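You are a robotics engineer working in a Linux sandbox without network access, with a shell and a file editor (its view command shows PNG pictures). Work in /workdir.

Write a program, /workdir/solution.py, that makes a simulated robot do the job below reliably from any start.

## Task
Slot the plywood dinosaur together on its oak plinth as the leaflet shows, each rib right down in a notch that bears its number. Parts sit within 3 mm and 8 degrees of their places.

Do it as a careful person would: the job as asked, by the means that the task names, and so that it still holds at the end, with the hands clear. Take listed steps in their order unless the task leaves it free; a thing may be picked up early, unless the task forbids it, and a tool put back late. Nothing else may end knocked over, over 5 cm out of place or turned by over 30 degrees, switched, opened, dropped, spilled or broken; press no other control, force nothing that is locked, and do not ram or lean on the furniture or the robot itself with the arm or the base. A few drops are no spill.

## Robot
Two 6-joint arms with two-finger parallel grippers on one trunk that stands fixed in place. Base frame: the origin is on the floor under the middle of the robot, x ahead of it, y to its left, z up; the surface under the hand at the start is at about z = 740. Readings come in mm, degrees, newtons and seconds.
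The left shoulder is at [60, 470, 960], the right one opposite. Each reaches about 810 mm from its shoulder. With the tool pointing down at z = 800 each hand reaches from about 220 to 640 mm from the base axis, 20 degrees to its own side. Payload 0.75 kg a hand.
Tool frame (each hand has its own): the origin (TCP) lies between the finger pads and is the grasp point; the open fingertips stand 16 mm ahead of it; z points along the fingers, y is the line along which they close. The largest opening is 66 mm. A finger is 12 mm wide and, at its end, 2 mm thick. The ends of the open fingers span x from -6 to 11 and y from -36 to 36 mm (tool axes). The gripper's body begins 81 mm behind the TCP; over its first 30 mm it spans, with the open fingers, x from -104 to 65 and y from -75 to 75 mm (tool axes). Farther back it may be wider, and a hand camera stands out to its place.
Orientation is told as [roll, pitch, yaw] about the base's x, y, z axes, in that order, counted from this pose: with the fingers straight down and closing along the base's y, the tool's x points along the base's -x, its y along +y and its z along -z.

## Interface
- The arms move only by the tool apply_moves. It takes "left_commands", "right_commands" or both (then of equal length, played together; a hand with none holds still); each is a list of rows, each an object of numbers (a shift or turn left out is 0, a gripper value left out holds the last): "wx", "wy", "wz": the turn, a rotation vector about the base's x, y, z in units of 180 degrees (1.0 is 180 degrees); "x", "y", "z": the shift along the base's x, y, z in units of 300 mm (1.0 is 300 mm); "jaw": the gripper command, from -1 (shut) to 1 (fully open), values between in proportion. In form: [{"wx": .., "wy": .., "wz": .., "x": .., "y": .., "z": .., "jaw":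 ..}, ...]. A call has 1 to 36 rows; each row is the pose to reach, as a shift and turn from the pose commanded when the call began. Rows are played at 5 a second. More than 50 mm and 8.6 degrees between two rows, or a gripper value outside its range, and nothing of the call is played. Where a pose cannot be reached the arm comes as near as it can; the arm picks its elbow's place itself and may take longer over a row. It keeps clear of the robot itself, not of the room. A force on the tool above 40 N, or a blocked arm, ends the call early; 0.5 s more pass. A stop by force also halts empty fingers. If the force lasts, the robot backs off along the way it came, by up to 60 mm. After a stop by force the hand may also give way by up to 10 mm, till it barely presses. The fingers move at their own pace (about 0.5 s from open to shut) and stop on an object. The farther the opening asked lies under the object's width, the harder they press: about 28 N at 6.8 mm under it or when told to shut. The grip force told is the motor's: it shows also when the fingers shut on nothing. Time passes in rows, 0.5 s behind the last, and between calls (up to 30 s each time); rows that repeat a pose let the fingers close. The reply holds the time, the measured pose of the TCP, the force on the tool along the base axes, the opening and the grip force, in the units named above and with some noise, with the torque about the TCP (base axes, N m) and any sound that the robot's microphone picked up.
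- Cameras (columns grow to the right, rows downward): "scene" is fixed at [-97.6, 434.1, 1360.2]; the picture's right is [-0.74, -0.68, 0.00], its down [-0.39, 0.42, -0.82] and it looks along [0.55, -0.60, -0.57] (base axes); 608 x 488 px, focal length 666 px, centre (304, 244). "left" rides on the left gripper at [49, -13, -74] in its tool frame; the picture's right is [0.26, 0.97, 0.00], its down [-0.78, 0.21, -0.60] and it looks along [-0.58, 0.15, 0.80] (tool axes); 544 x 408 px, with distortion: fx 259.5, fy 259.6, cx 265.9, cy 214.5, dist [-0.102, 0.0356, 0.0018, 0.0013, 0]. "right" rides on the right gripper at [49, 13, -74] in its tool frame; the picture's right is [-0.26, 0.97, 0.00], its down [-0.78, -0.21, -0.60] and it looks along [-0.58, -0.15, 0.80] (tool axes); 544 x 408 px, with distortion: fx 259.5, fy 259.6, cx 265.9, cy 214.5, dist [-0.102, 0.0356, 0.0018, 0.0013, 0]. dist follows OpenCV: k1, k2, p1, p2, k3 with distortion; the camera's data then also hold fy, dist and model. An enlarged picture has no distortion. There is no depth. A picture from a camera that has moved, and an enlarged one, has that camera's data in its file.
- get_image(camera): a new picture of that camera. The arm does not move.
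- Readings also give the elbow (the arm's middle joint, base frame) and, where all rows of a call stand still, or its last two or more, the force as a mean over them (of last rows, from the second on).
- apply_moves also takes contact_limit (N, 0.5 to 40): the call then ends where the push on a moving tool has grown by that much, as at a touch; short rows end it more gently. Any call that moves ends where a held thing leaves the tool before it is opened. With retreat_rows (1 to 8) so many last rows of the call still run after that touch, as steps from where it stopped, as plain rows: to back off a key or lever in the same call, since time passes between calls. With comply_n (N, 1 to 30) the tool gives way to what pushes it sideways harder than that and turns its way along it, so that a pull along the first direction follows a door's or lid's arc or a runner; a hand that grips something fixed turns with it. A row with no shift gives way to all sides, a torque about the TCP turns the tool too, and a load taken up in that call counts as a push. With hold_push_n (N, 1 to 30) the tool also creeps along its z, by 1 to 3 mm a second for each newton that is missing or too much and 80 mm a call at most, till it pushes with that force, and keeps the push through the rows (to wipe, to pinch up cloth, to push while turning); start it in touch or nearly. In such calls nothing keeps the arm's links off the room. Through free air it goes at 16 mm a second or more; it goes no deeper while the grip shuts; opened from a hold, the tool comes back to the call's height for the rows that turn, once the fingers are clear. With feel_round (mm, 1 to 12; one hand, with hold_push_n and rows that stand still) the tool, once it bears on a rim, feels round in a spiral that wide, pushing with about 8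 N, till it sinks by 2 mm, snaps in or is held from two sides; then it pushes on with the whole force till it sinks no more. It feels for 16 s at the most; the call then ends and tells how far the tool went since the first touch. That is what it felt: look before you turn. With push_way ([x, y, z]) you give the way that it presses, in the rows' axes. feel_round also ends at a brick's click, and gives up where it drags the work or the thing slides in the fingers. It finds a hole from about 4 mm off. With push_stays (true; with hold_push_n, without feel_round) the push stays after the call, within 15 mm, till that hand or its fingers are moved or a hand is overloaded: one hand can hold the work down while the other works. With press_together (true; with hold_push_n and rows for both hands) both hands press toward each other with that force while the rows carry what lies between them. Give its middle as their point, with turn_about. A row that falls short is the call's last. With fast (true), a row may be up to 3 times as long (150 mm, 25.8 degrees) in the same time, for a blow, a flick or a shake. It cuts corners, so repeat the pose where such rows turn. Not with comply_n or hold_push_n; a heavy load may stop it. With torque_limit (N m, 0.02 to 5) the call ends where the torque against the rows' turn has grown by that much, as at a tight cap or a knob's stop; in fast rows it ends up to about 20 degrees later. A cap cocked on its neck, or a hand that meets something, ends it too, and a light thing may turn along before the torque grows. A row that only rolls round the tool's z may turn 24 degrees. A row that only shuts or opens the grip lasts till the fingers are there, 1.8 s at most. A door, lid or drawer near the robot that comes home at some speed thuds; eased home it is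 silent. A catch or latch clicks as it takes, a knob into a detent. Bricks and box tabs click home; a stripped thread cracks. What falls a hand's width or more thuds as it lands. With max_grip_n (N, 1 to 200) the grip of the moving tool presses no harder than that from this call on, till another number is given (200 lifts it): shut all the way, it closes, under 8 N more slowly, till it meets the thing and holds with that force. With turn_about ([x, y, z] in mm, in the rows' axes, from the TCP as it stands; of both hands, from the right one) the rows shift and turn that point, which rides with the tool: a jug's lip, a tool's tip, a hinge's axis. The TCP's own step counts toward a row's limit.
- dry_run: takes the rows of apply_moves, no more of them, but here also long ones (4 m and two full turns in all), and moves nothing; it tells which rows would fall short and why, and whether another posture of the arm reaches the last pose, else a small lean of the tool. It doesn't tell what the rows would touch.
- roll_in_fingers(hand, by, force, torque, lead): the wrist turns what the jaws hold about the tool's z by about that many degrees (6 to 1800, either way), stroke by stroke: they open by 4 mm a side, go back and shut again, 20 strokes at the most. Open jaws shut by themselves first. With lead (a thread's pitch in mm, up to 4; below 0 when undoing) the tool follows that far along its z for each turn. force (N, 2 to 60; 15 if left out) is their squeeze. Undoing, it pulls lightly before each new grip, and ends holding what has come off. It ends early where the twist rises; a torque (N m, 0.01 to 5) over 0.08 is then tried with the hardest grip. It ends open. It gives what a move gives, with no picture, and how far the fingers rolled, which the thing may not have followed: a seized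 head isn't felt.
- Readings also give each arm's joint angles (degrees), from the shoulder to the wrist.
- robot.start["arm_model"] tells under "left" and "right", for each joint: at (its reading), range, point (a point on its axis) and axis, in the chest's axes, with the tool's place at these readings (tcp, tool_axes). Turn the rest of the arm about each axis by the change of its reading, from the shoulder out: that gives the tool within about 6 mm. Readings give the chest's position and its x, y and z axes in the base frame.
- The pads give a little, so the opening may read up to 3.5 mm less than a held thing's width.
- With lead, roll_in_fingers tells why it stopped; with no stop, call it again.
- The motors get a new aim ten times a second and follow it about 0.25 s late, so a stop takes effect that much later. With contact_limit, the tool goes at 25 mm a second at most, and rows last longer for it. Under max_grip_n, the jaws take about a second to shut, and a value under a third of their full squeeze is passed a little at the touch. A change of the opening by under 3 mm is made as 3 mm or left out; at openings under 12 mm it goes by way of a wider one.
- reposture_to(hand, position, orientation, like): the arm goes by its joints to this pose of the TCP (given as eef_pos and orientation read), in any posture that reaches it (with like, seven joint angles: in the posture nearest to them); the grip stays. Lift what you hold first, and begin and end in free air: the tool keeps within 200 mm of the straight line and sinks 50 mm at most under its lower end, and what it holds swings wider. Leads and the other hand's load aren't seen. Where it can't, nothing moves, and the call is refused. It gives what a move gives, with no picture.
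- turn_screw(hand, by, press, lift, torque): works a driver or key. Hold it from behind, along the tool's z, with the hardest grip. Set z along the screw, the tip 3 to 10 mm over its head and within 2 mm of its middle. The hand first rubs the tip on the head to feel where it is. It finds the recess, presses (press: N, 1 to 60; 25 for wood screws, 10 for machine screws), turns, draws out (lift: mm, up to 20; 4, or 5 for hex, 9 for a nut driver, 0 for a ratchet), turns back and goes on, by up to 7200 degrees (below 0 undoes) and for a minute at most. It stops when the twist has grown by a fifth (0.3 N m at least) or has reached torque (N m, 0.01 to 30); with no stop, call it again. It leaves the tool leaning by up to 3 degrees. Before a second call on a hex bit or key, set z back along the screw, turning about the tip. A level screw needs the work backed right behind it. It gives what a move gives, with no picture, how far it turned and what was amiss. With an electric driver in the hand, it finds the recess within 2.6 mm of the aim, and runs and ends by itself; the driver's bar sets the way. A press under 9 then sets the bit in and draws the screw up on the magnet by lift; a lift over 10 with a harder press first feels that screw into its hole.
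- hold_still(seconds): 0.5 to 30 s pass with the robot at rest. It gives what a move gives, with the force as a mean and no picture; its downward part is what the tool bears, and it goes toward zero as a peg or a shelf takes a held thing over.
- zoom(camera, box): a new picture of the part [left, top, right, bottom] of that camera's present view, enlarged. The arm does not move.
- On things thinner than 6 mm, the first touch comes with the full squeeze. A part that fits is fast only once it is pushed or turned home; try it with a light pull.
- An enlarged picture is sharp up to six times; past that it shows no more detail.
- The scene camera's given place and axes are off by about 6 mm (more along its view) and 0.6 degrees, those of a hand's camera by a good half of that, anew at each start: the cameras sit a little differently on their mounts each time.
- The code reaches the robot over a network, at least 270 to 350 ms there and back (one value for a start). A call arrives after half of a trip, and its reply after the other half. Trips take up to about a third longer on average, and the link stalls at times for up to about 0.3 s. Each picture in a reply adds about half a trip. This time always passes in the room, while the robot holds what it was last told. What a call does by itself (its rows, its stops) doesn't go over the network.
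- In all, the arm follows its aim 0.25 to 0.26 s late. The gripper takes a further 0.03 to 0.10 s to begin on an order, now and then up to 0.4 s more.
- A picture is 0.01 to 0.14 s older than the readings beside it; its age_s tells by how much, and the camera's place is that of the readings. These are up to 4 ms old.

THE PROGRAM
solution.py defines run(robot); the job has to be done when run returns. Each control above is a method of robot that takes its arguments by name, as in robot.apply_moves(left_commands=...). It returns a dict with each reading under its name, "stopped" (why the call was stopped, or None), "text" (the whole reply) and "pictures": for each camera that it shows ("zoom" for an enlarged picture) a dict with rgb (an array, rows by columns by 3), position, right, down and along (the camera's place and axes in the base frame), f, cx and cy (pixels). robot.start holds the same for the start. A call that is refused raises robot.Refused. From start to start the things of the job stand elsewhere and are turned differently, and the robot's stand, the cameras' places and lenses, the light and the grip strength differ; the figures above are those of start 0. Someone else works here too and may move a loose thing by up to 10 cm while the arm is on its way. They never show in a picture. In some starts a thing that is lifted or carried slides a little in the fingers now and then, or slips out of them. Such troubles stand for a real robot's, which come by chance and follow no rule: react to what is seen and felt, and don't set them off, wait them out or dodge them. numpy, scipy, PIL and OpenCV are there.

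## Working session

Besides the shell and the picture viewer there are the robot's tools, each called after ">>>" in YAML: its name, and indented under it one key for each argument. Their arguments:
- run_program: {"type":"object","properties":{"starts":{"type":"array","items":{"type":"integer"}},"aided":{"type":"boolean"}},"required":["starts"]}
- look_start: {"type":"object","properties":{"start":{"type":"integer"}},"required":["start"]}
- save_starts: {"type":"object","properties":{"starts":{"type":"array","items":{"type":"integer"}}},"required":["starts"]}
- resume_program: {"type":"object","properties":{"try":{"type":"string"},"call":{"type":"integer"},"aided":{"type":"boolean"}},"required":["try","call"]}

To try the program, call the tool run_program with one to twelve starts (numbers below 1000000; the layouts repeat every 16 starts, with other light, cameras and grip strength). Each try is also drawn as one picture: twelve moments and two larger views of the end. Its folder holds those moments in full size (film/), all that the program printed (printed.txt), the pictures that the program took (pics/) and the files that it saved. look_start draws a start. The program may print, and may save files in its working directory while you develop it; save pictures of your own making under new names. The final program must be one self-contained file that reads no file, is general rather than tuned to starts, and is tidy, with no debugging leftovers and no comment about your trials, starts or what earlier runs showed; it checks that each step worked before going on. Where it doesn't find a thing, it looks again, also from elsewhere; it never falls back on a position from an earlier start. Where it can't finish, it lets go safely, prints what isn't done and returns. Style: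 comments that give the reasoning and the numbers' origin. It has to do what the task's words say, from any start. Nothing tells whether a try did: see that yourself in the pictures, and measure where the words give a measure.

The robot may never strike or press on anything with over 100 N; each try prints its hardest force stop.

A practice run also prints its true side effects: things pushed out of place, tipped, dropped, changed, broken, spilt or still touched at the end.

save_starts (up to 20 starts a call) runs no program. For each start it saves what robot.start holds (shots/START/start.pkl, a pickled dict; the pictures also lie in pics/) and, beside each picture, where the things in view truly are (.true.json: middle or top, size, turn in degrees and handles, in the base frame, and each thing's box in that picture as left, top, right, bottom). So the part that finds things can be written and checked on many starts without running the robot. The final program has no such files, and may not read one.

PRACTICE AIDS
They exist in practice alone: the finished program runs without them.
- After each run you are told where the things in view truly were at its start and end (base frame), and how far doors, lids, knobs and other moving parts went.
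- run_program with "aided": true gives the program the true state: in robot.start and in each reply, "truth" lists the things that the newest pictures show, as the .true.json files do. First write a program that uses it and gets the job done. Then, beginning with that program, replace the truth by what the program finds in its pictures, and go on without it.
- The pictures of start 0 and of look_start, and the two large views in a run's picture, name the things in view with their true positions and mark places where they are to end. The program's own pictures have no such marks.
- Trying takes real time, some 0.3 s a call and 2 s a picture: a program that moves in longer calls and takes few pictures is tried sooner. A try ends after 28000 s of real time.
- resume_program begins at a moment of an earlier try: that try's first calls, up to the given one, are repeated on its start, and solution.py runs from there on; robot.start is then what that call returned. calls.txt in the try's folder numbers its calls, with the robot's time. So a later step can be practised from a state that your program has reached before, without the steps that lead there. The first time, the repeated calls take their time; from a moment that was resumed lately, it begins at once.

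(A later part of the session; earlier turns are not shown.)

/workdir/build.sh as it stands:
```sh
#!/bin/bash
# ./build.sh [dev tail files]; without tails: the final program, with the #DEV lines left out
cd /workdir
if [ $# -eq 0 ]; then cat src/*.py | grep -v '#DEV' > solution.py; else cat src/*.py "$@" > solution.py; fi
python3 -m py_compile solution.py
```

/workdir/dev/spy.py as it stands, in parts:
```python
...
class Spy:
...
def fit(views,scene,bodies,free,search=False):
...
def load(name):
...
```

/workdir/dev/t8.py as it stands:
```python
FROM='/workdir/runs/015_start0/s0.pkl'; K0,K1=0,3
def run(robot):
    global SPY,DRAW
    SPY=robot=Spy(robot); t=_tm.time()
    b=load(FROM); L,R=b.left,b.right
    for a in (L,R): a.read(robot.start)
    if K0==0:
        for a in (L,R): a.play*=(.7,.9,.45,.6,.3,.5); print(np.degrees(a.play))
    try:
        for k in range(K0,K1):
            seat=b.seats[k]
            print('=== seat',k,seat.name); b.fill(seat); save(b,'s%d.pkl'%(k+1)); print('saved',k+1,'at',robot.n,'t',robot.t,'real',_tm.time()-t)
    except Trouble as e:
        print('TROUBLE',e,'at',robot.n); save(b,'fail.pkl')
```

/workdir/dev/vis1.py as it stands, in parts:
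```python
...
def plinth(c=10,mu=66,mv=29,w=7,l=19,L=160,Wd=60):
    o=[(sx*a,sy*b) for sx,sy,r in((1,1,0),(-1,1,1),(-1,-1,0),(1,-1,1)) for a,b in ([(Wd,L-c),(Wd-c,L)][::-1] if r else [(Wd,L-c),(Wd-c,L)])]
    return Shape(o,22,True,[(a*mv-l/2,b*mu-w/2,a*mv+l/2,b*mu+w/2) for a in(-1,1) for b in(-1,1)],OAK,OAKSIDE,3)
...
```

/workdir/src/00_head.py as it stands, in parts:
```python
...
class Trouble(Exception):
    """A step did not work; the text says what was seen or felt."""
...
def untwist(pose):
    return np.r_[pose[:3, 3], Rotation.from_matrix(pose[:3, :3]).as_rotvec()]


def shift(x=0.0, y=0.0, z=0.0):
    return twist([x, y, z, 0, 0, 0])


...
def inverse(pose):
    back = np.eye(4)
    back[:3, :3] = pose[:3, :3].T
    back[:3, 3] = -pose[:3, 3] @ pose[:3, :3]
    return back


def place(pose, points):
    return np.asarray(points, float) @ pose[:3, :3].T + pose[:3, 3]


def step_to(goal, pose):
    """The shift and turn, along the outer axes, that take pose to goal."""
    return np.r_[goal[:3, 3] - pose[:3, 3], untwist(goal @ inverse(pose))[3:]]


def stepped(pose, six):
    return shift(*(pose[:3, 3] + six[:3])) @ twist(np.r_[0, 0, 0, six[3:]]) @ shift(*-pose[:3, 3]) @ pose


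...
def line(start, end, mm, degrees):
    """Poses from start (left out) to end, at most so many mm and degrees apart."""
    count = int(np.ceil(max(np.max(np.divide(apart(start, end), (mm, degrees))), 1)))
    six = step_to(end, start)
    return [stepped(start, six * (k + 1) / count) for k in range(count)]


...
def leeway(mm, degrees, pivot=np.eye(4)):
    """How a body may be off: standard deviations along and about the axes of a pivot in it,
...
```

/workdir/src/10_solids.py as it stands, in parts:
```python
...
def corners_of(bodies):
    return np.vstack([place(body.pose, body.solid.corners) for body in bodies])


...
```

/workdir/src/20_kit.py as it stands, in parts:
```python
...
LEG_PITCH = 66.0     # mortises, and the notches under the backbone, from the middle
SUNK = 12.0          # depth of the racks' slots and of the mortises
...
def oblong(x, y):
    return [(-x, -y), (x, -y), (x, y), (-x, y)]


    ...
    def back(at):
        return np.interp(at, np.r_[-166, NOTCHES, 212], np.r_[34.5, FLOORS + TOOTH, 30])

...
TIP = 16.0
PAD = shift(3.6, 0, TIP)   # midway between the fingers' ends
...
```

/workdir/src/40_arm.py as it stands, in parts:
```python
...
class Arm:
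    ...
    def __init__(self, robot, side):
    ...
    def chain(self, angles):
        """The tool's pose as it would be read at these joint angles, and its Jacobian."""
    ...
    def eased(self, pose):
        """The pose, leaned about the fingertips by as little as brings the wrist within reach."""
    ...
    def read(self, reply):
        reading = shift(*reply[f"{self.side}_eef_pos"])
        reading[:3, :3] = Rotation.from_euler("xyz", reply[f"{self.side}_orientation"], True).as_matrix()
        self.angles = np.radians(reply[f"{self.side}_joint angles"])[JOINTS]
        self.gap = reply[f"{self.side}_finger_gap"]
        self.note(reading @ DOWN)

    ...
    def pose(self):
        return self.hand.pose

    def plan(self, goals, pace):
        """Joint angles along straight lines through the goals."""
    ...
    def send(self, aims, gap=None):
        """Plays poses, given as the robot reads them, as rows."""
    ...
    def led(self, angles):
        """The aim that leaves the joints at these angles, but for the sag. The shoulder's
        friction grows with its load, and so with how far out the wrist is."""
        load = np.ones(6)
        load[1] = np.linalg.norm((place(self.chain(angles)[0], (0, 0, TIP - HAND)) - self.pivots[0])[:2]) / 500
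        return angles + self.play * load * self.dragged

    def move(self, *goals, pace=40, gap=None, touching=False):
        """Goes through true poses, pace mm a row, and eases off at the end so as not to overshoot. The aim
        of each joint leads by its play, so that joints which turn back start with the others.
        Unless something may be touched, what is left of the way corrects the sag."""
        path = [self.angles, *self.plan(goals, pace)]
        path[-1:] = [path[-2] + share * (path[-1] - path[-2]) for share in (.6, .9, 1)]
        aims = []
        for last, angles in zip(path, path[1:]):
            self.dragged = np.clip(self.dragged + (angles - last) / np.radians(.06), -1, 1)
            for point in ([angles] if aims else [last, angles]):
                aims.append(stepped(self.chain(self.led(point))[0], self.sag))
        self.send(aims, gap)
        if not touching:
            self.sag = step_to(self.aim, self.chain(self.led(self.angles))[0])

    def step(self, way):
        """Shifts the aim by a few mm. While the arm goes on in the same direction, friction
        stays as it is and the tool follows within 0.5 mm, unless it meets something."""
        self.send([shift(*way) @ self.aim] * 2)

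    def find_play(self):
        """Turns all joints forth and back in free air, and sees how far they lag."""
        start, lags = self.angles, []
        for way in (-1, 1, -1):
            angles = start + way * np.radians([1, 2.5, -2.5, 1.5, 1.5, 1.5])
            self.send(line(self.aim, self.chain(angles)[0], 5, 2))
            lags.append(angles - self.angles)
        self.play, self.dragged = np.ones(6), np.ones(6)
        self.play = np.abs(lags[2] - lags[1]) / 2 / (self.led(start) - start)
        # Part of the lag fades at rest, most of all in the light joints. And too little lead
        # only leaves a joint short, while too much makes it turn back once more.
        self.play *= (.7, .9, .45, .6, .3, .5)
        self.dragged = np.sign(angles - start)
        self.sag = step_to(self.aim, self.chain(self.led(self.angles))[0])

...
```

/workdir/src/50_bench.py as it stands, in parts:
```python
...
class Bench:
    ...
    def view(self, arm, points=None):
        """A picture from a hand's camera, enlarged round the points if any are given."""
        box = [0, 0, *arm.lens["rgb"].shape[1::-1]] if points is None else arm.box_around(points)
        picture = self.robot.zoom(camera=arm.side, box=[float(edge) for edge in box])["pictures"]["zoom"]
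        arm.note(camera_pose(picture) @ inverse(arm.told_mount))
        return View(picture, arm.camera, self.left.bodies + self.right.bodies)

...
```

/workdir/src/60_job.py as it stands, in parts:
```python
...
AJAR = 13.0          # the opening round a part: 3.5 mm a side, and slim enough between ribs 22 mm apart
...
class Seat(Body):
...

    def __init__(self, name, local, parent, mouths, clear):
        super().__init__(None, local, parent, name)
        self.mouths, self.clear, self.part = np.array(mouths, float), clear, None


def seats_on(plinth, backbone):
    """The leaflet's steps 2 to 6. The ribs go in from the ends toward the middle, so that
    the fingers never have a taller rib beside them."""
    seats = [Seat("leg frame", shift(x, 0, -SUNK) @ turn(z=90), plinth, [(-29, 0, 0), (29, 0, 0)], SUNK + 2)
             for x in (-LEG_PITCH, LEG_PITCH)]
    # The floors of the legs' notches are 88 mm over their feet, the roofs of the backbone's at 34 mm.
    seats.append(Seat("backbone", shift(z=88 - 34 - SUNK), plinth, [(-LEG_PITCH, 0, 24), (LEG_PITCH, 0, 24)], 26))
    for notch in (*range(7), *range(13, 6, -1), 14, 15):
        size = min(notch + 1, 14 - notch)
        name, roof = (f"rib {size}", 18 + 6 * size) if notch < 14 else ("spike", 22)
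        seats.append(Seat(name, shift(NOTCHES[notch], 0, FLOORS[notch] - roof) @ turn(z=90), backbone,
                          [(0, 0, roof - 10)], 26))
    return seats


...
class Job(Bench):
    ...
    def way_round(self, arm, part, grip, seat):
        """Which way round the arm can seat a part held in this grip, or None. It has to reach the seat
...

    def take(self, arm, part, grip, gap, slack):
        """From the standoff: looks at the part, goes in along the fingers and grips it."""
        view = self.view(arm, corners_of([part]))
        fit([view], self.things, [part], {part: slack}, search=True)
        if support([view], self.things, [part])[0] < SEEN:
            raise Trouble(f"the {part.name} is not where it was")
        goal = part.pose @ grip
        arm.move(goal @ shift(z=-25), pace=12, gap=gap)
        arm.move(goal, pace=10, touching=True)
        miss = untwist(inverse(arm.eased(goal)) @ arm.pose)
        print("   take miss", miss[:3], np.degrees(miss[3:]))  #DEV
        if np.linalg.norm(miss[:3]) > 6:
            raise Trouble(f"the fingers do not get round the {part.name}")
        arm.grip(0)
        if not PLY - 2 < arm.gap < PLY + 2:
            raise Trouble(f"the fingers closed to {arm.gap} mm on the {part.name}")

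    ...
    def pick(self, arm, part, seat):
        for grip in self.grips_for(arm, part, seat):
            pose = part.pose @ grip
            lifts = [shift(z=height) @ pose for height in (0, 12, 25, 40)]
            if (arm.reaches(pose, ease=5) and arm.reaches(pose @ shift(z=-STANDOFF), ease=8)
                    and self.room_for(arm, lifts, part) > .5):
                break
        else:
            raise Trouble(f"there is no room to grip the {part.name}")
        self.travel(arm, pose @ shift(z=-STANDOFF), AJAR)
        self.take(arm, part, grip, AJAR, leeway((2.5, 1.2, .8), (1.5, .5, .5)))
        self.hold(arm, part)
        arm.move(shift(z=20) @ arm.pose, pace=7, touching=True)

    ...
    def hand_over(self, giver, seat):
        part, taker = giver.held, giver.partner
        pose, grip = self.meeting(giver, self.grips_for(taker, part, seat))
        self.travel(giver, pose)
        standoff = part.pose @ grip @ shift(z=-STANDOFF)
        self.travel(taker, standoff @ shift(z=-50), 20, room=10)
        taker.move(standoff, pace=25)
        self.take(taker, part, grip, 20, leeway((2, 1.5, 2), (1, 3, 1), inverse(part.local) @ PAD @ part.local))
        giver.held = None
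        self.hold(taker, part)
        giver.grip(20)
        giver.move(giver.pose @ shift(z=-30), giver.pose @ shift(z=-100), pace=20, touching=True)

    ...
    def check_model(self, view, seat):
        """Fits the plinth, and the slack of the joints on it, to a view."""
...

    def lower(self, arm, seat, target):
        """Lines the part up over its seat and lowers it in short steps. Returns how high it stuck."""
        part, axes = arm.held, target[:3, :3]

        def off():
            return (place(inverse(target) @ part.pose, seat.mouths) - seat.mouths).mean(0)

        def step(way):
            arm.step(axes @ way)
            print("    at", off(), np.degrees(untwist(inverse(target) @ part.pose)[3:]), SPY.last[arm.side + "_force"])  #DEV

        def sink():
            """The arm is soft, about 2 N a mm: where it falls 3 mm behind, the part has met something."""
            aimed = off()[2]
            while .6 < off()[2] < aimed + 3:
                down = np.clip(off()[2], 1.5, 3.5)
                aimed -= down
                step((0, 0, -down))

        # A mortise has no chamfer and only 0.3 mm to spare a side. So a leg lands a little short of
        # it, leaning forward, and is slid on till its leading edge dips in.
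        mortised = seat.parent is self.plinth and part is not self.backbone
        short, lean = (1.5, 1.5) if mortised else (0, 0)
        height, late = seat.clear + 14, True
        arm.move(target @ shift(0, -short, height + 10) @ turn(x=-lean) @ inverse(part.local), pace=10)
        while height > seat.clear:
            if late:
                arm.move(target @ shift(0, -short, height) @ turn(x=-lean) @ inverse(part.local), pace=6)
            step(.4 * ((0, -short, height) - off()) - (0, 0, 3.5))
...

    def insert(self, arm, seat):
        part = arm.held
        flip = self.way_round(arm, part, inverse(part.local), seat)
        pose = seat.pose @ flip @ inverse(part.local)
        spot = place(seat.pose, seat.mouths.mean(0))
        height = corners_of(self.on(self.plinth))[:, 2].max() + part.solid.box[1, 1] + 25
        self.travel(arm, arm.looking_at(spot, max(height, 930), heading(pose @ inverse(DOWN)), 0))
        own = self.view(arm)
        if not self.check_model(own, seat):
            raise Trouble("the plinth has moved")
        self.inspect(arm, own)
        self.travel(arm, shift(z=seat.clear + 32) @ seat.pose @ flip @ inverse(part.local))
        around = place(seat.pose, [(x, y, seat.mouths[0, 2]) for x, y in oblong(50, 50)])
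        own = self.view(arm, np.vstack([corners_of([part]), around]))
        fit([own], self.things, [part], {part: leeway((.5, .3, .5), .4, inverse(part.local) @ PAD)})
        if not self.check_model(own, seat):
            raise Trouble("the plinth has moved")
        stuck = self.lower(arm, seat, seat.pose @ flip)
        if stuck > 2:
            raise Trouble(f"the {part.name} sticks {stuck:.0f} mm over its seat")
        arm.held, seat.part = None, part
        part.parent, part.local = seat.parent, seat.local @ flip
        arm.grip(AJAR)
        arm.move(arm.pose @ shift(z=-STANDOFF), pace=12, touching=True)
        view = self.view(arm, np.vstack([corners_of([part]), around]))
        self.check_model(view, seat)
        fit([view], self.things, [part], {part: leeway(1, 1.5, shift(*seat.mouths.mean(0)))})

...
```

View /workdir/pics/m.png

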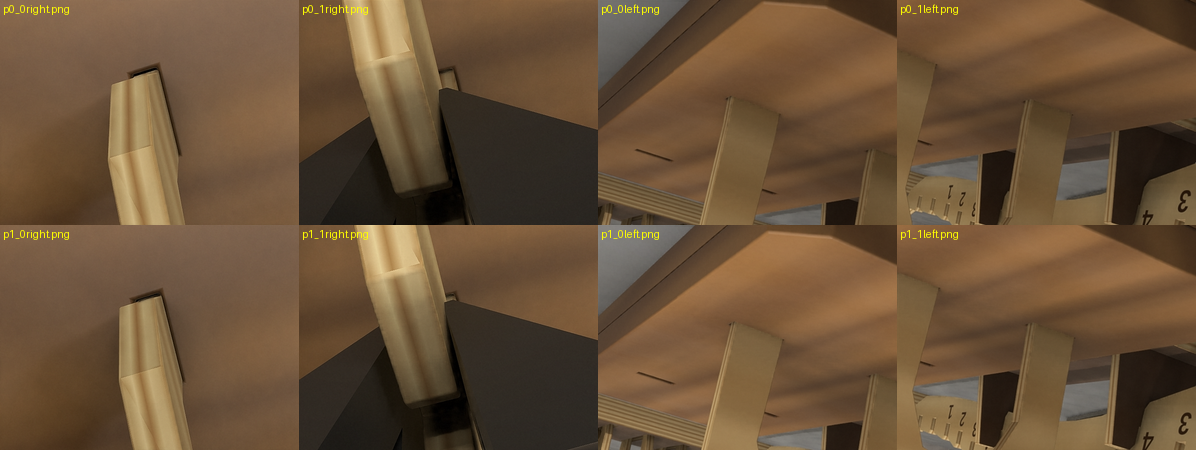

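```bash
cd /workdir; cat > dev/t11.py <<'E'
FROM='/workdir/runs/024_start0/fail.pkl'
def run(robot):
    global SPY,DRAW,fit
    SPY=robot=Spy(robot); t=_tm.time(); DRAW=False; fit=_fit
    np.set_printoptions(formatter={'float':lambda v:'%4.1f'%v},linewidth=200)
    b=load(FROM); L,arm=b.left,b.right
    for a in (L,arm): a.read(robot.start)
    seat=b.seats[0]; part=arm.held; flip=b.way_round(arm,part,inverse(part.local),seat)
    for dx,dy in [(0,0),(0,-1),(0,1),(0,-2),(0,2),(0,-3),(0,3),(2,0),(-2,0),(3,0),(-3,0),(0,0)]:
        arm.move(shift(z=25)@arm.pose,pace=8,touching=True)
        arm.move(seat.pose@flip@shift(dx,dy,46)@inverse(part.local))
        around = place(seat.pose, [(x, y, 0) for x, y in oblong(50, 50)])
        own=b.view(arm, np.vstack([corners_of([part]), around])); p0=b.plinth.pose; l0=part.local
        fit([own], b.things, [part], {part: leeway((.5, .3, .5), .4, inverse(part.local) @ PAD)})
        b.check_model(own,seat); target=seat.pose@flip
        off=lambda:(place(inverse(target) @ part.pose, seat.mouths) - seat.mouths).mean(0)
        h=38; arm.move(target@shift(dx,dy,h)@inverse(part.local),pace=6)
        while h>14:
            arm.step(target[:3,:3]@(.5*((dx,dy,h)-off())-(0,0,3))); h-=3
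        s='want %s plinth moved %s part %s at %s ->'%((dx,dy),(b.plinth.pose-p0)[:3,3],untwist(inverse(l0)@part.local)[:3],off()); h=off()[2]
        while off()[2]>4 and off()[2]<h+7:
            arm.step((0,0,-2.5)); h-=2.5; s+=' %.1f'%off()[2]
        print(s,off())
E
./build.sh dev/spy.py dev/t11.py
```

```text
(no output)
```

>>> resume_program:
  try: "runs/024_start0"
  call: 83
  aided: true

```text
start 0: the program ran to its end; ended at 482 s after 200 calls; force stops 0; side effects: wd legs0 is still touched; picture: runs/026_start0/film.png
truly, at the start (base frame, mm): oak plinth middle [410.0, -139.0, 751.0], turned 90.0 degrees; leg frame middle [535.0, 155.0, 796.0], turned 0.0 degrees; leg frame middle [535.0, -495.0, 796.0], turned 0.0 degrees; dinosaur backbone middle [515.0, -179.0, 785.0], turned -90.0 degrees; size one rib middle [325.0, 155.0, 778.0], turned 0.0 degrees; size two rib middle [295.0, -495.0, 783.0], turned 0.0 degrees; size three rib middle [415.0, 155.0, 787.0], turned 0.0 degrees; size four rib middle [385.0, -495.0, 792.0], turned 0.0 degrees; size five rib middle [385.0, 155.0, 796.0], turned 0.0 degrees; size six rib middle [505.0, -495.0, 801.0], turned 0.0 degrees; size seven rib middle [475.0, 155.0, 805.0], turned 0.0 degrees; size seven rib middle [445.0, -495.0, 805.0], turned 0.0 degrees; size six rib middle [505.0, 155.0, 801.0], turned 0.0 degrees; size five rib middle [475.0, -495.0, 796.0], turned 0.0 degrees; size four rib middle [445.0, 155.0, 792.0], turned 0.0 degrees; size three rib middle [415.0, -495.0, 787.0], turned 0.0 degrees
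truly, at the end (base frame, mm): oak plinth middle [411.0, -139.0, 751.0], turned 90.0 degrees; leg frame middle [412.0, -70.0, 813.0], turned 90.0 degrees; leg frame middle [535.0, -495.0, 796.0], turned 0.0 degrees; dinosaur backbone middle [515.0, -179.0, 785.0], turned -90.0 degrees; size one rib middle [325.0, 155.0, 778.0], turned 0.0 degrees; size two rib middle [295.0, -495.0, 783.0], turned 0.0 degrees; size three rib middle [415.0, 155.0, 787.0], turned 0.0 degrees; size four rib middle [385.0, -495.0, 792.0], turned 0.0 degrees; size five rib middle [385.0, 155.0, 796.0], turned 0.0 degrees; size six rib middle [505.0, -495.0, 801.0], turned 0.0 degrees; size seven rib middle [475.0, 155.0, 805.0], turned 0.0 degrees; size seven rib middle [445.0, -495.0, 805.0], turned 0.0 degrees; size six rib middle [505.0, 155.0, 801.0], turned 0.0 degrees; size five rib middle [475.0, -495.0, 796.0], turned 0.0 degrees; size four rib middle [445.0, 155.0, 792.0], turned 0.0 degrees; size three rib middle [415.0, -495.0, 787.0], turned 0.0 degrees
want (0, 0) plinth moved [-0.2  0.4 -0.1] part [-0.1 -0.2 -0.0] at [-0.8 -0.7 14.9] -> 13.1 11.8 11.8 11.8 11.6 [-1.8 -3.7 11.6]
want (0, -1) plinth moved [ 0.1 -0.1 -0.0] part [ 0.1  0.0 -0.0] at [ 0.1 -0.9 13.6] -> 12.7 11.9 11.9 11.9 [-0.5 -3.6 11.9]
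want (0, 1) plinth moved [ 0.0 -0.2  0.0] part [-0.1 -0.1  0.0] at [-0.1 -0.1 13.3] -> 12.3 12.0 11.9 11.6 [-0.7 -3.0 11.6]
want (0, -2) plinth moved [ 0.1  0.2 -0.1] part [-0.0 -0.0 -0.0] at [-0.6 -2.3 13.3] -> 13.0 12.0 11.7 11.7 [-2.8 -5.0 11.7]
want (0, 2) plinth moved [-0.4  0.1  0.0] part [ 0.0 -0.0  0.0] at [-0.4  2.2 13.4] -> 11.7 11.6 11.5 11.1 [-2.3 -0.5 11.1]
want (0, -3) plinth moved [ 0.2 -0.3  0.1] part [ 0.2  0.2 -0.0] at [-0.1 -4.0 14.4] -> 13.2 12.5 12.5 12.3 [-3.2 -7.5 12.3]
want (0, 3) plinth moved [-0.0  0.1 -0.1] part [-0.0 -0.1 -0.0] at [-0.5  2.4 13.3] -> 12.3 12.2 12.1 5.9 3.4 [-0.8  0.5  3.4]
want (2, 0) plinth moved [-0.0 -0.0 -0.0] part [-0.1 -0.4  0.1] at [ 0.6 -2.4 16.2] -> 13.4 11.8 11.6 11.5 11.7 [-0.5 -5.0 11.7]
want (-2, 0) plinth moved [ 0.0  0.3 -0.0] part [ 0.1  0.3 -0.0] at [-2.8 -2.2 16.2] -> 12.8 11.7 11.4 11.3 11.3 [-3.2 -4.0 11.3]
want (3, 0) plinth moved [ 0.1 -0.3 -0.1] part [-0.1 -0.1  0.0] at [ 2.1 -1.6 18.3] -> 17.6 16.2 15.1 14.3 12.7 12.5 [-0.1 -3.8 12.5]
want (-3, 0) plinth moved [ 0.1 -0.1  0.1] part [ 0.2  0.1  0.0] at [-3.6  0.2 14.4] -> 12.4 10.6 10.4 9.3 2.7 [-2.2 -0.1  2.7]
want (0, 0) plinth moved [ 0.1  0.2 -0.0] part [ 0.0 -0.3 -0.0] at [-1.7 -2.5 16.1] -> 14.4 12.1 12.0 12.0 11.9 [-2.0 -3.2 11.9]
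```

```bash
cd /workdir; python3 - <<'E'
p='src/40_arm.py'; s=open(p).read()
a=s.index('    def move(self'); b=s.index('    def find_play(self')
s=s[:a]+'''    def follow(self, path, gap=None):
        """Goes through joint angles. The aim of each joint leads by its play,
        so that joints which turn back start with the others."""
        aims = []
        for last, angles in zip([self.angles, *path], path):
            self.dragged = np.clip(self.dragged + (angles - last) / np.radians(.06), -1, 1)
            for point in ([angles] if aims else [last, angles]):
                aims.append(stepped(self.chain(self.led(point))[0], self.sag))
        self.send(aims, gap)

    def move(self, *goals, pace=40, gap=None, touching=False):
        """Goes through true poses, pace mm a row, and eases off at the end so as not to overshoot.
        Unless something may be touched, what is left of the way corrects the sag."""
        *path, last, end = self.angles, *self.plan(goals, pace)
        self.follow([*path, last][1:] + [last + share * (end - last) for share in (.6, .9, 1)], gap)
        if not touching:
            self.sag = step_to(self.aim, self.chain(self.led(self.angles))[0])

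    def step(self, goal, point, learn=(0, 0, 0)):
        """A move of a few mm that brings a point, given in the tool's frame, to its place. The shoulder
        has most play, so the hand rather leans a little than has it turn back. Of what the point then
        misses, the shares learn along x, y and z go into the sag; its turn is too noisy for that."""
        change = self.plan([goal], np.inf)[-1] - self.angles
        if -np.radians(.6) < change[1] * np.sign(self.dragged[1]) < 0:
            slopes = self.chain(self.angles)[1]
            slopes = np.vstack([slopes[:3] + np.cross(slopes[3:].T, self.pose[:3, :3] @ point).T, 20 * slopes[3:]])
            others = np.linalg.lstsq(slopes * (1, 0, 1, 1, 1, 1), slopes[:, 1], rcond=None)[0]
            change += change[1] * (others - (0, 1, 0, 0, 0, 0))
        self.follow([self.angles + change] * 2)
        self.sag[:3] += np.multiply(learn, place(self.eased(goal), point) - place(self.pose, point))

'''+s[b:]
open(p,'w').write(s)
E
cat > dev/t11.py <<'E'
FROM='/workdir/runs/024_start0/fail.pkl'
def run(robot):
    global SPY,DRAW,fit
    SPY=robot=Spy(robot); t=_tm.time(); DRAW=False; fit=_fit
    np.set_printoptions(formatter={'float':lambda v:'%4.1f'%v},linewidth=200)
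    b=load(FROM); L,arm=b.left,b.right
    for a in (L,arm): a.read(robot.start)
    seat=b.seats[0]; part=arm.held; flip=b.way_round(arm,part,inverse(part.local),seat)
    for n,(dx,dy) in enumerate([(0,0),(0,-1),(0,1),(0,-2),(0,2),(2,1),(-2,-1)]):
        arm.move(shift(z=25)@arm.pose,pace=8,touching=True)
        arm.move(seat.pose@flip@shift(dx,dy,46)@inverse(part.local))
        around = place(seat.pose, [(x, y, 0) for x, y in oblong(50, 50)])
        own=b.view(arm, np.vstack([corners_of([part]), around])); p0=b.plinth.pose; l0=part.local
        fit([own], b.things, [part], {part: leeway((.5, .3, .5), .4, inverse(part.local) @ PAD)})
        b.check_model(own,seat); target=seat.pose@flip
        off=lambda:(place(inverse(target) @ part.pose, seat.mouths) - seat.mouths).mean(0)
        arm.move(target@shift(dx,dy,36)@inverse(part.local),pace=6); E=[]
        for h in np.arange(33,13,-3.2):
            arm.step(target@shift(dx,dy,h)@inverse(part.local),place(part.local,seat.mouths.mean(0)),.4); E.append(off()-(dx,dy,h))
        print('want %s plinth moved %s part %s'%((dx,dy),(b.plinth.pose-p0)[:3,3],untwist(inverse(l0)@part.local)[:3]),*np.array(E).T); t0=robot.t
        r=robot.apply_moves(right_commands=[{'x':0.}]*2,hold_push_n=6,feel_round=3,push_way=[0,0,-1])
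        arm.read(r); arm.aim=stepped(arm.chain(arm.led(arm.angles))[0],arm.sag)
        print('   ->',off(),'%.1f s'%(robot.t-t0),[l for l in r['text'].split('\n') if not l.startswith(('left_','right_','chest','t:'))])
E
./build.sh dev/spy.py dev/t11.py
```

```text
(no output)
```

>>> resume_program:
  try: "runs/024_start0"
  call: 83
  aided: true

```text
start 0: the program ran to its end; ended at 463 s after 84 calls; force stops 0; side effects: wd legs0 is still touched; picture: runs/027_start0/film.png
truly, at the start (base frame, mm): oak plinth middle [410.0, -139.0, 751.0], turned 90.0 degrees; leg frame middle [535.0, 155.0, 796.0], turned 0.0 degrees; leg frame middle [535.0, -495.0, 796.0], turned 0.0 degrees; dinosaur backbone middle [515.0, -179.0, 785.0], turned -90.0 degrees; size one rib middle [325.0, 155.0, 778.0], turned 0.0 degrees; size two rib middle [295.0, -495.0, 783.0], turned 0.0 degrees; size three rib middle [415.0, 155.0, 787.0], turned 0.0 degrees; size four rib middle [385.0, -495.0, 792.0], turned 0.0 degrees; size five rib middle [385.0, 155.0, 796.0], turned 0.0 degrees; size six rib middle [505.0, -495.0, 801.0], turned 0.0 degrees; size seven rib middle [475.0, 155.0, 805.0], turned 0.0 degrees; size seven rib middle [445.0, -495.0, 805.0], turned 0.0 degrees; size six rib middle [505.0, 155.0, 801.0], turned 0.0 degrees; size five rib middle [475.0, -495.0, 796.0], turned 0.0 degrees; size four rib middle [445.0, 155.0, 792.0], turned 0.0 degrees; size three rib middle [415.0, -495.0, 787.0], turned 0.0 degrees
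truly, at the end (base frame, mm): oak plinth middle [410.0, -143.0, 751.0], turned 90.0 degrees; leg frame middle [409.0, -71.0, 812.0], turned 89.0 degrees; leg frame middle [535.0, -495.0, 796.0], turned 0.0 degrees; dinosaur backbone middle [515.0, -179.0, 785.0], turned -90.0 degrees; size one rib middle [325.0, 155.0, 778.0], turned 0.0 degrees; size two rib middle [295.0, -495.0, 783.0], turned 0.0 degrees; size three rib middle [415.0, 155.0, 787.0], turned 0.0 degrees; size four rib middle [385.0, -495.0, 792.0], turned 0.0 degrees; size five rib middle [385.0, 155.0, 796.0], turned 0.0 degrees; size six rib middle [505.0, -495.0, 801.0], turned 0.0 degrees; size seven rib middle [475.0, 155.0, 805.0], turned 0.0 degrees; size seven rib middle [445.0, -495.0, 805.0], turned 0.0 degrees; size six rib middle [505.0, 155.0, 801.0], turned 0.0 degrees; size five rib middle [475.0, -495.0, 796.0], turned 0.0 degrees; size four rib middle [445.0, 155.0, 792.0], turned 0.0 degrees; size three rib middle [415.0, -495.0, 787.0], turned 0.0 degrees
want (0, 0) plinth moved [-0.2  0.4 -0.1] part [-0.1 -0.2 -0.0] [-0.5  0.9 -0.3 -2.0 -2.3 -0.3  0.4] [-2.3 -0.9 -2.1 -2.2 -2.3  0.4  1.2] [ 1.9 -1.4  1.4  2.8  4.3  0.9  0.2]
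   -> [-0.6 -0.3 -1.6] 18.5 s ["right joints allow a turn about the tool's z of: [120.0, -220.0]", 'the right tool went since the first touch: [-0.8, 0.2, -1.5]']
want (0, -1) plinth moved [-1.0 -1.7  0.0] part [ 0.0 -0.4  0.1] [ 0.4  0.5  0.2  0.3 -0.3  0.4  0.1] [-1.0 -0.9 -0.9 -0.6 -1.5  0.2 -0.0] [ 0.2  0.2  1.0  1.3  1.7 -0.0  2.3]
   -> [-2.1 -3.6  9.2] 18.0 s ["right joints allow a turn about the tool's z of: [120.0, -220.0]", 'the right tool went since the first touch: [-0.5, -0.9, -1.5]']
want (0, 1) plinth moved [-0.1 -0.1 -0.2] part [ 0.2 -0.6  0.1] [ 1.2  2.1  1.0  0.7  0.6  0.0  0.4] [ 0.9 -0.2 -0.0  0.5  0.6  0.2  0.1] [ 0.6 -0.4 -0.4  0.4 -1.4 -0.7 -0.7]
   -> [-0.3  1.9 -4.0] 18.7 s ["right joints allow a turn about the tool's z of: [120.0, -220.0]", 'the right tool went since the first touch: [0.2, -1.4, -1.3]']
want (0, -2) plinth moved [ 0.6 -0.3 -0.2] part [ 0.3  0.6  0.1] [ 0.3  1.1  0.8  0.8  1.3 -0.3 -0.6] [-1.4  1.6  1.0  1.2  1.7 -0.9 -0.9] [ 1.0 -4.2 -4.3 -3.0 -2.4  1.6  2.4]
   -> [-4.4 -9.5  7.4] 18.6 s ["right joints allow a turn about the tool's z of: [130.0, -220.0]", 'the right tool went since the first touch: [-1.1, 1.3, -1.2]']
want (0, 2) plinth moved [ 0.1 -0.3  0.2] part [ 0.4 -0.3  0.1] [ 1.3  0.3 -0.1 -0.9 -2.0  0.4  1.6] [-0.9 -0.5  0.8  0.2 -0.9  0.5  1.3] [ 0.3 -0.4 -0.7  1.8  1.2 -0.6 -1.2]
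   -> [-1.0  0.8 -6.3] 18.8 s ["right joints allow a turn about the tool's z of: [130.0, -220.0]", 'the right tool went since the first touch: [0.4, -1.1, -1.6]']
want (2, 1) plinth moved [ 0.4 -1.2  0.4] part [-0.1 -0.6  0.2] [ 2.7  3.2  2.6 -1.4 -1.9 -1.7 -0.4] [ 1.4  3.1  3.6 -0.2 -1.4 -1.3 -0.0] [-2.3 -2.9 -3.7 -0.1  2.6  3.3  2.0]
   -> [-4.5 -5.1  4.5] 19.0 s ["right joints allow a turn about the tool's z of: [120.0, -220.0]", 'the right tool went since the first touch: [0.4, 0.7, -1.3]']
want (-2, -1) plinth moved [ 0.2 -0.3 -0.3] part [ 0.3  0.4  0.0] [-0.1  0.8  0.8  5.6  3.1 -1.9 -1.5] [ 0.3  0.4  0.3  4.8  3.4  0.2 -1.0] [-0.9 -1.5 -0.4 -17.2 -9.0  0.1  1.8]
   -> [-0.4 -6.0  4.9] 19.0 s ["right joints allow a turn about the tool's z of: [120.0, -220.0]", 'the right tool went since the first touch: [-5.8, -0.8, 0.0]']
```

```bash
cd /workdir; python3 - <<'E'
p='src/40_arm.py'; s=open(p).read()
a=s.index('    def step(self'); b=s.index('    def find_play(self')
s=s[:a]+'''    def settle(self, goal, way, point, within):
        """Runs in along a short way till a point, given in the tool's frame, stops within so many mm
        of that line. Friction leaves a joint anywhere in its play unless it always comes from the same
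        side, so every joint takes a run-up; then each run corrects the next to about 0.4 mm."""
        end, start = (self.plan([pose], np.inf)[-1] for pose in (goal, shift(*-way) @ goal))
        run = np.copysign(np.maximum(np.abs(end - start), np.radians([.25, .6, .8, .4, .6, .4])), end - start)
        for gain in (1, 1, .6, .6, .6, .6):
            self.follow([end - share * run for share in (1, 1, .75, .5, .25, 0, 0)])
            miss = place(self.eased(goal), point) - place(self.pose, point)
            print("    settle", miss, np.degrees(step_to(goal, self.pose)[3:]))  #DEV
            if np.linalg.norm(np.cross(miss, way)) < within * np.linalg.norm(way) and np.linalg.norm(miss) < 2:
                return
            self.sag += gain * step_to(self.chain(end)[0], self.reading)

    def step(self, way):
        """Shifts the aim, 6 mm a row at most. While the arm goes on in the same direction, friction
        stays as it is and the tool follows within 0.5 mm, unless it meets something."""
        aims = line(self.aim, shift(*way) @ self.aim, 6, 1)
        self.send(aims + aims[-1:])

'''+s[b:]
open(p,'w').write(s)
E
cat > dev/t11.py <<'E'
FROM='/workdir/runs/024_start0/fail.pkl'
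def run(robot):
    global SPY,DRAW,fit
    SPY=robot=Spy(robot); t=_tm.time(); DRAW=False; fit=_fit
    np.set_printoptions(formatter={'float':lambda v:'%4.1f'%v},linewidth=200)
    b=load(FROM); L,arm=b.left,b.right
    for a in (L,arm): a.read(robot.start)
    seat=b.seats[0]; part=arm.held; flip=b.way_round(arm,part,inverse(part.local),seat)
    for n,(dx,dy) in enumerate([(0,0),(0,-.6),(0,.6),(0,0),(1,0),(0,1.2),(-1,0),(0,0)]):
        arm.move(shift(z=25)@arm.pose,pace=8,touching=True)
        arm.move(seat.pose@flip@shift(dx,dy,46)@inverse(part.local))
        around = place(seat.pose, [(x, y, 0) for x, y in oblong(50, 50)])
        own=b.view(arm, np.vstack([corners_of([part]), around])); p0=b.plinth.pose; l0=part.local
        fit([own], b.things, [part], {part: leeway((.5, .3, .5), .4, inverse(part.local) @ PAD)})
        b.check_model(own,seat); target=seat.pose@flip
        off=lambda:(place(inverse(target) @ part.pose, seat.mouths) - seat.mouths).mean(0)
        arm.move(target@shift(dx,dy,28)@inverse(part.local))
        arm.settle(target@shift(dx,dy,14.5)@inverse(part.local),np.array([0,0,-12.]),place(part.local,seat.mouths.mean(0)),.5)
        s='want %s plinth moved %s part %s at %s ->'%((dx,dy),(b.plinth.pose-p0)[:3,3],untwist(inverse(l0)@part.local)[:3],off()); h=off()[2]
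        while off()[2]>4 and off()[2]<h+5:
            arm.step((0,0,-3)); h-=3; s+=' %s'%off()
        print(s)
E
./build.sh dev/spy.py dev/t11.py
```

```text
(no output)
```

>>> resume_program:
  try: "runs/024_start0"
  call: 83
  aided: true

```text
start 0: the program ran to its end; ended at 378 s after 93 calls; force stops 0; side effects: wd legs0 is still touched; picture: runs/028_start0/film.png
truly, at the start (base frame, mm): oak plinth middle [410.0, -139.0, 751.0], turned 90.0 degrees; leg frame middle [535.0, 155.0, 796.0], turned 0.0 degrees; leg frame middle [535.0, -495.0, 796.0], turned 0.0 degrees; dinosaur backbone middle [515.0, -179.0, 785.0], turned -90.0 degrees; size one rib middle [325.0, 155.0, 778.0], turned 0.0 degrees; size two rib middle [295.0, -495.0, 783.0], turned 0.0 degrees; size three rib middle [415.0, 155.0, 787.0], turned 0.0 degrees; size four rib middle [385.0, -495.0, 792.0], turned 0.0 degrees; size five rib middle [385.0, 155.0, 796.0], turned 0.0 degrees; size six rib middle [505.0, -495.0, 801.0], turned 0.0 degrees; size seven rib middle [475.0, 155.0, 805.0], turned 0.0 degrees; size seven rib middle [445.0, -495.0, 805.0], turned 0.0 degrees; size six rib middle [505.0, 155.0, 801.0], turned 0.0 degrees; size five rib middle [475.0, -495.0, 796.0], turned 0.0 degrees; size four rib middle [445.0, 155.0, 792.0], turned 0.0 degrees; size three rib middle [415.0, -495.0, 787.0], turned 0.0 degrees
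truly, at the end (base frame, mm): oak plinth middle [411.0, -139.0, 751.0], turned 90.0 degrees; leg frame middle [410.0, -73.0, 803.0], turned 90.0 degrees; leg frame middle [535.0, -495.0, 796.0], turned 0.0 degrees; dinosaur backbone middle [515.0, -179.0, 785.0], turned -90.0 degrees; size one rib middle [325.0, 155.0, 778.0], turned 0.0 degrees; size two rib middle [295.0, -495.0, 783.0], turned 0.0 degrees; size three rib middle [415.0, 155.0, 787.0], turned 0.0 degrees; size four rib middle [385.0, -495.0, 792.0], turned 0.0 degrees; size five rib middle [385.0, 155.0, 796.0], turned 0.0 degrees; size six rib middle [505.0, -495.0, 801.0], turned 0.0 degrees; size seven rib middle [475.0, 155.0, 805.0], turned 0.0 degrees; size seven rib middle [445.0, -495.0, 805.0], turned 0.0 degrees; size six rib middle [505.0, 155.0, 801.0], turned 0.0 degrees; size five rib middle [475.0, -495.0, 796.0], turned 0.0 degrees; size four rib middle [445.0, 155.0, 792.0], turned 0.0 degrees; size three rib middle [415.0, -495.0, 787.0], turned 0.0 degrees
.4 -0.4] [ 0.2  0.2 -0.4]
    settle [ 0.1 -0.3 -0.2] [-0.1 -0.0  0.1]
want (0, 0) plinth moved [-0.2  0.4 -0.1] part [-0.1 -0.2 -0.0] at [ 0.1 -0.3 14.7] -> [ 0.2  0.2 11.6] [-0.0  0.6  8.7] [-0.2  1.1  5.0] [-0.6  0.4  3.0]
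    settle [ 3.1  0.8  1.8] [ 0.2 -0.2 -0.2]
    settle [-1.4 -1.2 -1.7] [-0.3  0.4 -0.1]
    settle [-0.2 -1.0  0.9] [-0.1  0.1 -0.0]
    settle [-0.4 -0.8  0.6] [-0.0  0.0  0.1]
    settle [ 0.3  0.3 -0.2] [-0.0 -0.1  0.1]
want (0, -0.6) plinth moved [ 0.1 -0.2 -0.0] part [-0.1 -0.2  0.0] at [ 0.3 -0.3 14.7] -> [ 0.3  0.1 11.9] [-0.0  0.1  9.2] [-0.0  0.2  5.1] [-0.1  0.1  2.9]
    settle [ 0.5 -1.6 -0.0] [-0.0  0.1 -0.2]
    settle [ 0.1  0.6 -0.1] [ 0.1  0.1  0.1]
    settle [-0.2 -1.2  0.4] [ 0.1 -0.1  0.2]
    settle [ 0.2 -0.3 -0.7] [-0.1 -0.1  0.2]
want (0, 0.6) plinth moved [ 0.2  0.1 -0.0] part [-0.0 -0.1  0.0] at [ 0.2  0.3 15.2] -> [ 0.2  0.8 11.5] [-0.1  0.6  8.9] [ 0.2  0.4  7.1] [ 0.2  0.5  3.6]
    settle [ 1.3 -0.8  0.7] [ 0.1 -0.0 -0.1]
    settle [ 0.1  0.1 -0.5] [ 0.1 -0.0 -0.0]
want (0, 0) plinth moved [-0.2 -0.1 -0.2] part [ 0.0 -0.1  0.0] at [ 0.1  0.1 15.0] -> [-0.1 -0.1 12.2] [-0.4  0.2  8.8] [-0.4  0.1  6.1] [-0.3  0.3  3.5]
    settle [ 1.7 -0.7  0.5] [ 0.2 -0.1 -0.2]
    settle [ 1.8  0.1  0.3] [-0.1 -0.0 -0.0]
    settle [-1.4 -0.0 -0.0] [ 0.3 -0.1 -0.0]
    settle [-1.1 -1.1 -0.5] [-0.1  0.2  0.1]
    settle [ 0.1  1.1  0.2] [-0.1  0.1  0.1]
    settle [ 1.8  1.2  0.8] [ 0.3 -0.4  0.2]
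want (1, 0) plinth moved [-0.1  0.0  0.1] part [-0.0  0.0 -0.0] at [ 2.8  1.2 13.7] -> [ 2.3  1.2 12.2] [ 0.6  0.6  9.2] [ 0.7  0.6  5.0] [ 0.4  0.5  2.7]
    settle [ 1.5 -0.6  0.3] [-0.0  0.2 -0.1]
    settle [ 0.3  0.3  0.3] [-0.1  0.1  0.2]
want (0, 1.2) plinth moved [ 0.2  0.0  0.4] part [-0.1  0.1 -0.0] at [ 0.4  1.5 14.2] -> [ 0.4  2.1 11.9] [ 0.1  1.7 11.7] [-0.2  1.7 11.5]
    settle [ 1.3 -1.1  0.6] [ 0.0  0.1 -0.0]
    settle [ 0.2  0.5 -0.7] [-0.1  0.0 -0.1]
    settle [ 0.6 -0.1  0.2] [ 0.2 -0.2  0.1]
    settle [-0.0  0.8  0.4] [-0.1 -0.1  0.1]
    settle [-0.5  0.5 -0.1] [ 0.2  0.2  0.1]
    settle [ 0.1 -1.1  0.1] [ 0.1 -0.0 -0.0]
want (-1, 0) plinth moved [ 0.2  0.1 -0.3] part [ 0.0  0.0  0.0] at [-0.9 -1.1 14.4] -> [-0.8 -0.9 11.7] [-0.8 -1.4 11.7] [-1.4 -3.0 11.9]
    settle [ 0.5  0.3  1.0] [ 0.0  0.1  0.0]
    settle [ 0.0  0.4 -0.3] [ 0.2 -0.2  0.1]
want (0, 0) plinth moved [-0.1 -0.2 -0.1] part [ 0.0  0.3 -0.0] at [ 0.0  0.4 14.8] -> [-0.3  0.2 12.0] [-0.3  0.3  9.5] [-0.3  0.5  5.9] [-0.1  0.6  3.2]
```

```bash
cd /workdir; head -c 1800 $(ls -d runs/* | tail -1)/printed.txt
```

```text
    settle [ 0.6 -0.3  0.5] [ 0.0 -0.1  0.1]
    settle [-0.6 -0.7  0.9] [-0.1  0.1  0.1]
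    settle [ 0.5  1.4 -0.4] [ 0.2  0.2 -0.4]
    settle [ 0.1 -0.3 -0.2] [-0.1 -0.0  0.1]
want (0, 0) plinth moved [-0.2  0.4 -0.1] part [-0.1 -0.2 -0.0] at [ 0.1 -0.3 14.7] -> [ 0.2  0.2 11.6] [-0.0  0.6  8.7] [-0.2  1.1  5.0] [-0.6  0.4  3.0]
    settle [ 3.1  0.8  1.8] [ 0.2 -0.2 -0.2]
    settle [-1.4 -1.2 -1.7] [-0.3  0.4 -0.1]
    settle [-0.2 -1.0  0.9] [-0.1  0.1 -0.0]
    settle [-0.4 -0.8  0.6] [-0.0  0.0  0.1]
    settle [ 0.3  0.3 -0.2] [-0.0 -0.1  0.1]
want (0, -0.6) plinth moved [ 0.1 -0.2 -0.0] part [-0.1 -0.2  0.0] at [ 0.3 -0.3 14.7] -> [ 0.3  0.1 11.9] [-0.0  0.1  9.2] [-0.0  0.2  5.1] [-0.1  0.1  2.9]
    settle [ 0.5 -1.6 -0.0] [-0.0  0.1 -0.2]
    settle [ 0.1  0.6 -0.1] [ 0.1  0.1  0.1]
    settle [-0.2 -1.2  0.4] [ 0.1 -0.1  0.2]
    settle [ 0.2 -0.3 -0.7] [-0.1 -0.1  0.2]
want (0, 0.6) plinth moved [ 0.2  0.1 -0.0] part [-0.0 -0.1  0.0] at [ 0.2  0.3 15.2] -> [ 0.2  0.8 11.5] [-0.1  0.6  8.9] [ 0.2  0.4  7.1] [ 0.2  0.5  3.6]
    settle [ 1.3 -0.8  0.7] [ 0.1 -0.0 -0.1]
    settle [ 0.1  0.1 -0.5] [ 0.1 -0.0 -0.0]
want (0, 0) plinth moved [-0.2 -0.1 -0.2] part [ 0.0 -0.1  0.0] at [ 0.1  0.1 15.0] -> [-0.1 -0.1 12.2] [-0.4  0.2  8.8] [-0.4  0.1  6.1] [-0.3  0.3  3.5]
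    settle [ 1.7 -0.7  0.5] [ 0.2 -0.1 -0.2]
    settle [ 1.8  0.1  0.3] [-0.1 -0.0 -0.0]
    settle [-1.4 -0.0 -0.0] [ 0.3 -0.1 -0.0]
    settle [-1.1 -1.1 -0.5] [-0.1  0.2  0.1]
    settle [ 0.1  1.1  0.2] [-0.1  0.1  0.1]
    settle [ 1.8  1.2  0.8] [ 0.3 -0.4  0.2]
want (1, 0) plinth moved [-0.1  0.0  0.1] part [-0.0  0.0 -0.0] at [ 2.8  1.2 13.7] -> [ 2.3  1.2 12.2] [ 0.6  0.6  9.2] [ 0.7  0.6  5.0] [ 0.4  0.5  2.7]
    settle [ 1.5 -0.6  0.3] [-0.0  0.2 -0.1]
    settle [ 0.3  0.3  0.3] [-
```

```bash
cd /workdir; python3 - <<'E'
p='src/40_arm.py'; s=open(p).read()
s=s.replace("for gain in (1, 1, .6, .6, .6, .6):","for gain in [.8] + [.5] * 9:")
s=s.replace("end, start = (self.plan([pose], np.inf)[-1] for pose in (goal, shift(*-way) @ goal))","end, start = (self.plan([pose], np.inf)[-1] for pose in (goal, shift(*np.negative(way)) @ goal))")
s=s.replace("each run corrects the next to about 0.4 mm","runs differ by only 0.7 mm, and each corrects the next")
s=s.replace('''            print("    settle", miss, np.degrees(step_to(goal, self.pose)[3:]))  #DEV\n''','''            print(" %.1f" % np.linalg.norm(miss), end="")  #DEV\n''')
open(p,'w').write(s)
p='src/60_job.py'; s=open(p).read()
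a=s.index('    def lower(self'); b=s.index('    def insert(self')
s=s[:a]+'''    def lower(self, arm, seat, target):
        """Lines the part up over a target and lowers it in short steps. Returns how high it stuck."""
        part, grip = arm.held, inverse(arm.held.local)

        def height():
            return (place(part.pose, seat.mouths) - place(target, seat.mouths))[:, 2].mean()

        arm.move(shift(z=seat.clear + 14) @ target @ grip, pace=10)
        arm.settle(shift(z=seat.clear) @ target @ grip, (0, 0, -12), place(part.local, seat.mouths.mean(0)), seat.within)
        # The arm is soft, about 1.5 N a mm: it falls behind where the part meets something.
        # The last 2.5 mm get less of a push, since the backbone's ends would tip under it.
        aimed = height()
        while .7 < height() < aimed + (5 if height() > 2.5 else 2):
            down = np.clip(height(), 1.5, 4)
            aimed -= down
            arm.step((0, 0, -down))
            print(" ", (place(inverse(target) @ part.pose, seat.mouths) - seat.mouths).mean(0).round(1), end="")  #DEV
        print(" debt %.1f" % (height() - aimed), np.degrees(untwist(inverse(target) @ part.pose)[3:]).round(1))  #DEV
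        return height()

'''+s[b:]
s=s.replace('''        stuck = self.lower(arm, seat, seat.pose @ flip)
        if stuck > 2:
            raise Trouble(f"the {part.name} sticks {stuck:.0f} mm over its seat")
''','''        for aside in (0, .7, -.7, 0, 1.4, -1.4):
            stuck = self.lower(arm, seat, seat.pose @ flip @ shift(y=aside))
            if stuck < 3:
                break
            arm.move(shift(z=seat.clear + 8 - stuck) @ arm.pose, pace=6, touching=True)
        else:
            raise Trouble(f"the {part.name} sticks {stuck:.0f} mm over its seat")
''')
s=s.replace('''        arm.move(goal @ shift(z=-25), pace=12, gap=gap)
        arm.move(goal, pace=10, touching=True)
''','''        arm.settle(goal @ shift(z=-27), goal[:3, 2] * 15, (0, 0, TIP), 1.5)
        arm.step(place(goal, (0, 0, TIP)) - place(arm.pose, (0, 0, TIP)))
''')
s=s.replace("def take(self, arm, part, grip, gap, slack):","def take(self, arm, part, grip, slack):")
s=s.replace("self.take(arm, part, grip, AJAR, leeway","self.take(arm, part, grip, leeway").replace("self.take(taker, part, grip, 20, leeway","self.take(taker, part, grip, leeway")
s=s.replace('''    def __init__(self, name, local, parent, mouths, clear):
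        super().__init__(None, local, parent, name)
        self.mouths, self.clear, self.part = np.array(mouths, float), clear, None
''','''    def __init__(self, name, local, parent, mouths, clear, within):
        super().__init__(None, local, parent, name)
        self.mouths, self.clear, self.within, self.part = np.array(mouths, float), clear, within, None
''')
s=s.replace("[(-29, 0, 0), (29, 0, 0)], SUNK + 2)","[(-29, 0, 0), (29, 0, 0)], SUNK + 3, .5)")
s=s.replace("(LEG_PITCH, 0, 24)], 26))","(LEG_PITCH, 0, 24)], 26, .8))")
s=s.replace("[(0, 0, roof - 10)], 26))","[(0, 0, roof - 10)], 26 if notch < 14 else 35, .8))")
s=s.replace("shift(z=seat.clear + 32) @ seat.pose","shift(z=seat.clear + 25) @ seat.pose")
s=s.replace('''print("   take miss", miss[:3], np.degrees(miss[3:]))''','''print(" take miss", miss[:3].round(1), np.degrees(miss[3:]).round(1))''')
open(p,'w').write(s)
p='dev/t8.py'; s=open(p).read()
s=s.replace("; print(np.degrees(a.play))\n","\n        b.seats=seats_on(b.plinth,b.backbone)\n").replace("K0,K1=0,3","K0,K1=0,5")
open(p,'w').write(s)
E
./build.sh dev/spy.py dev/t8.py
```

```text
(no output)
```

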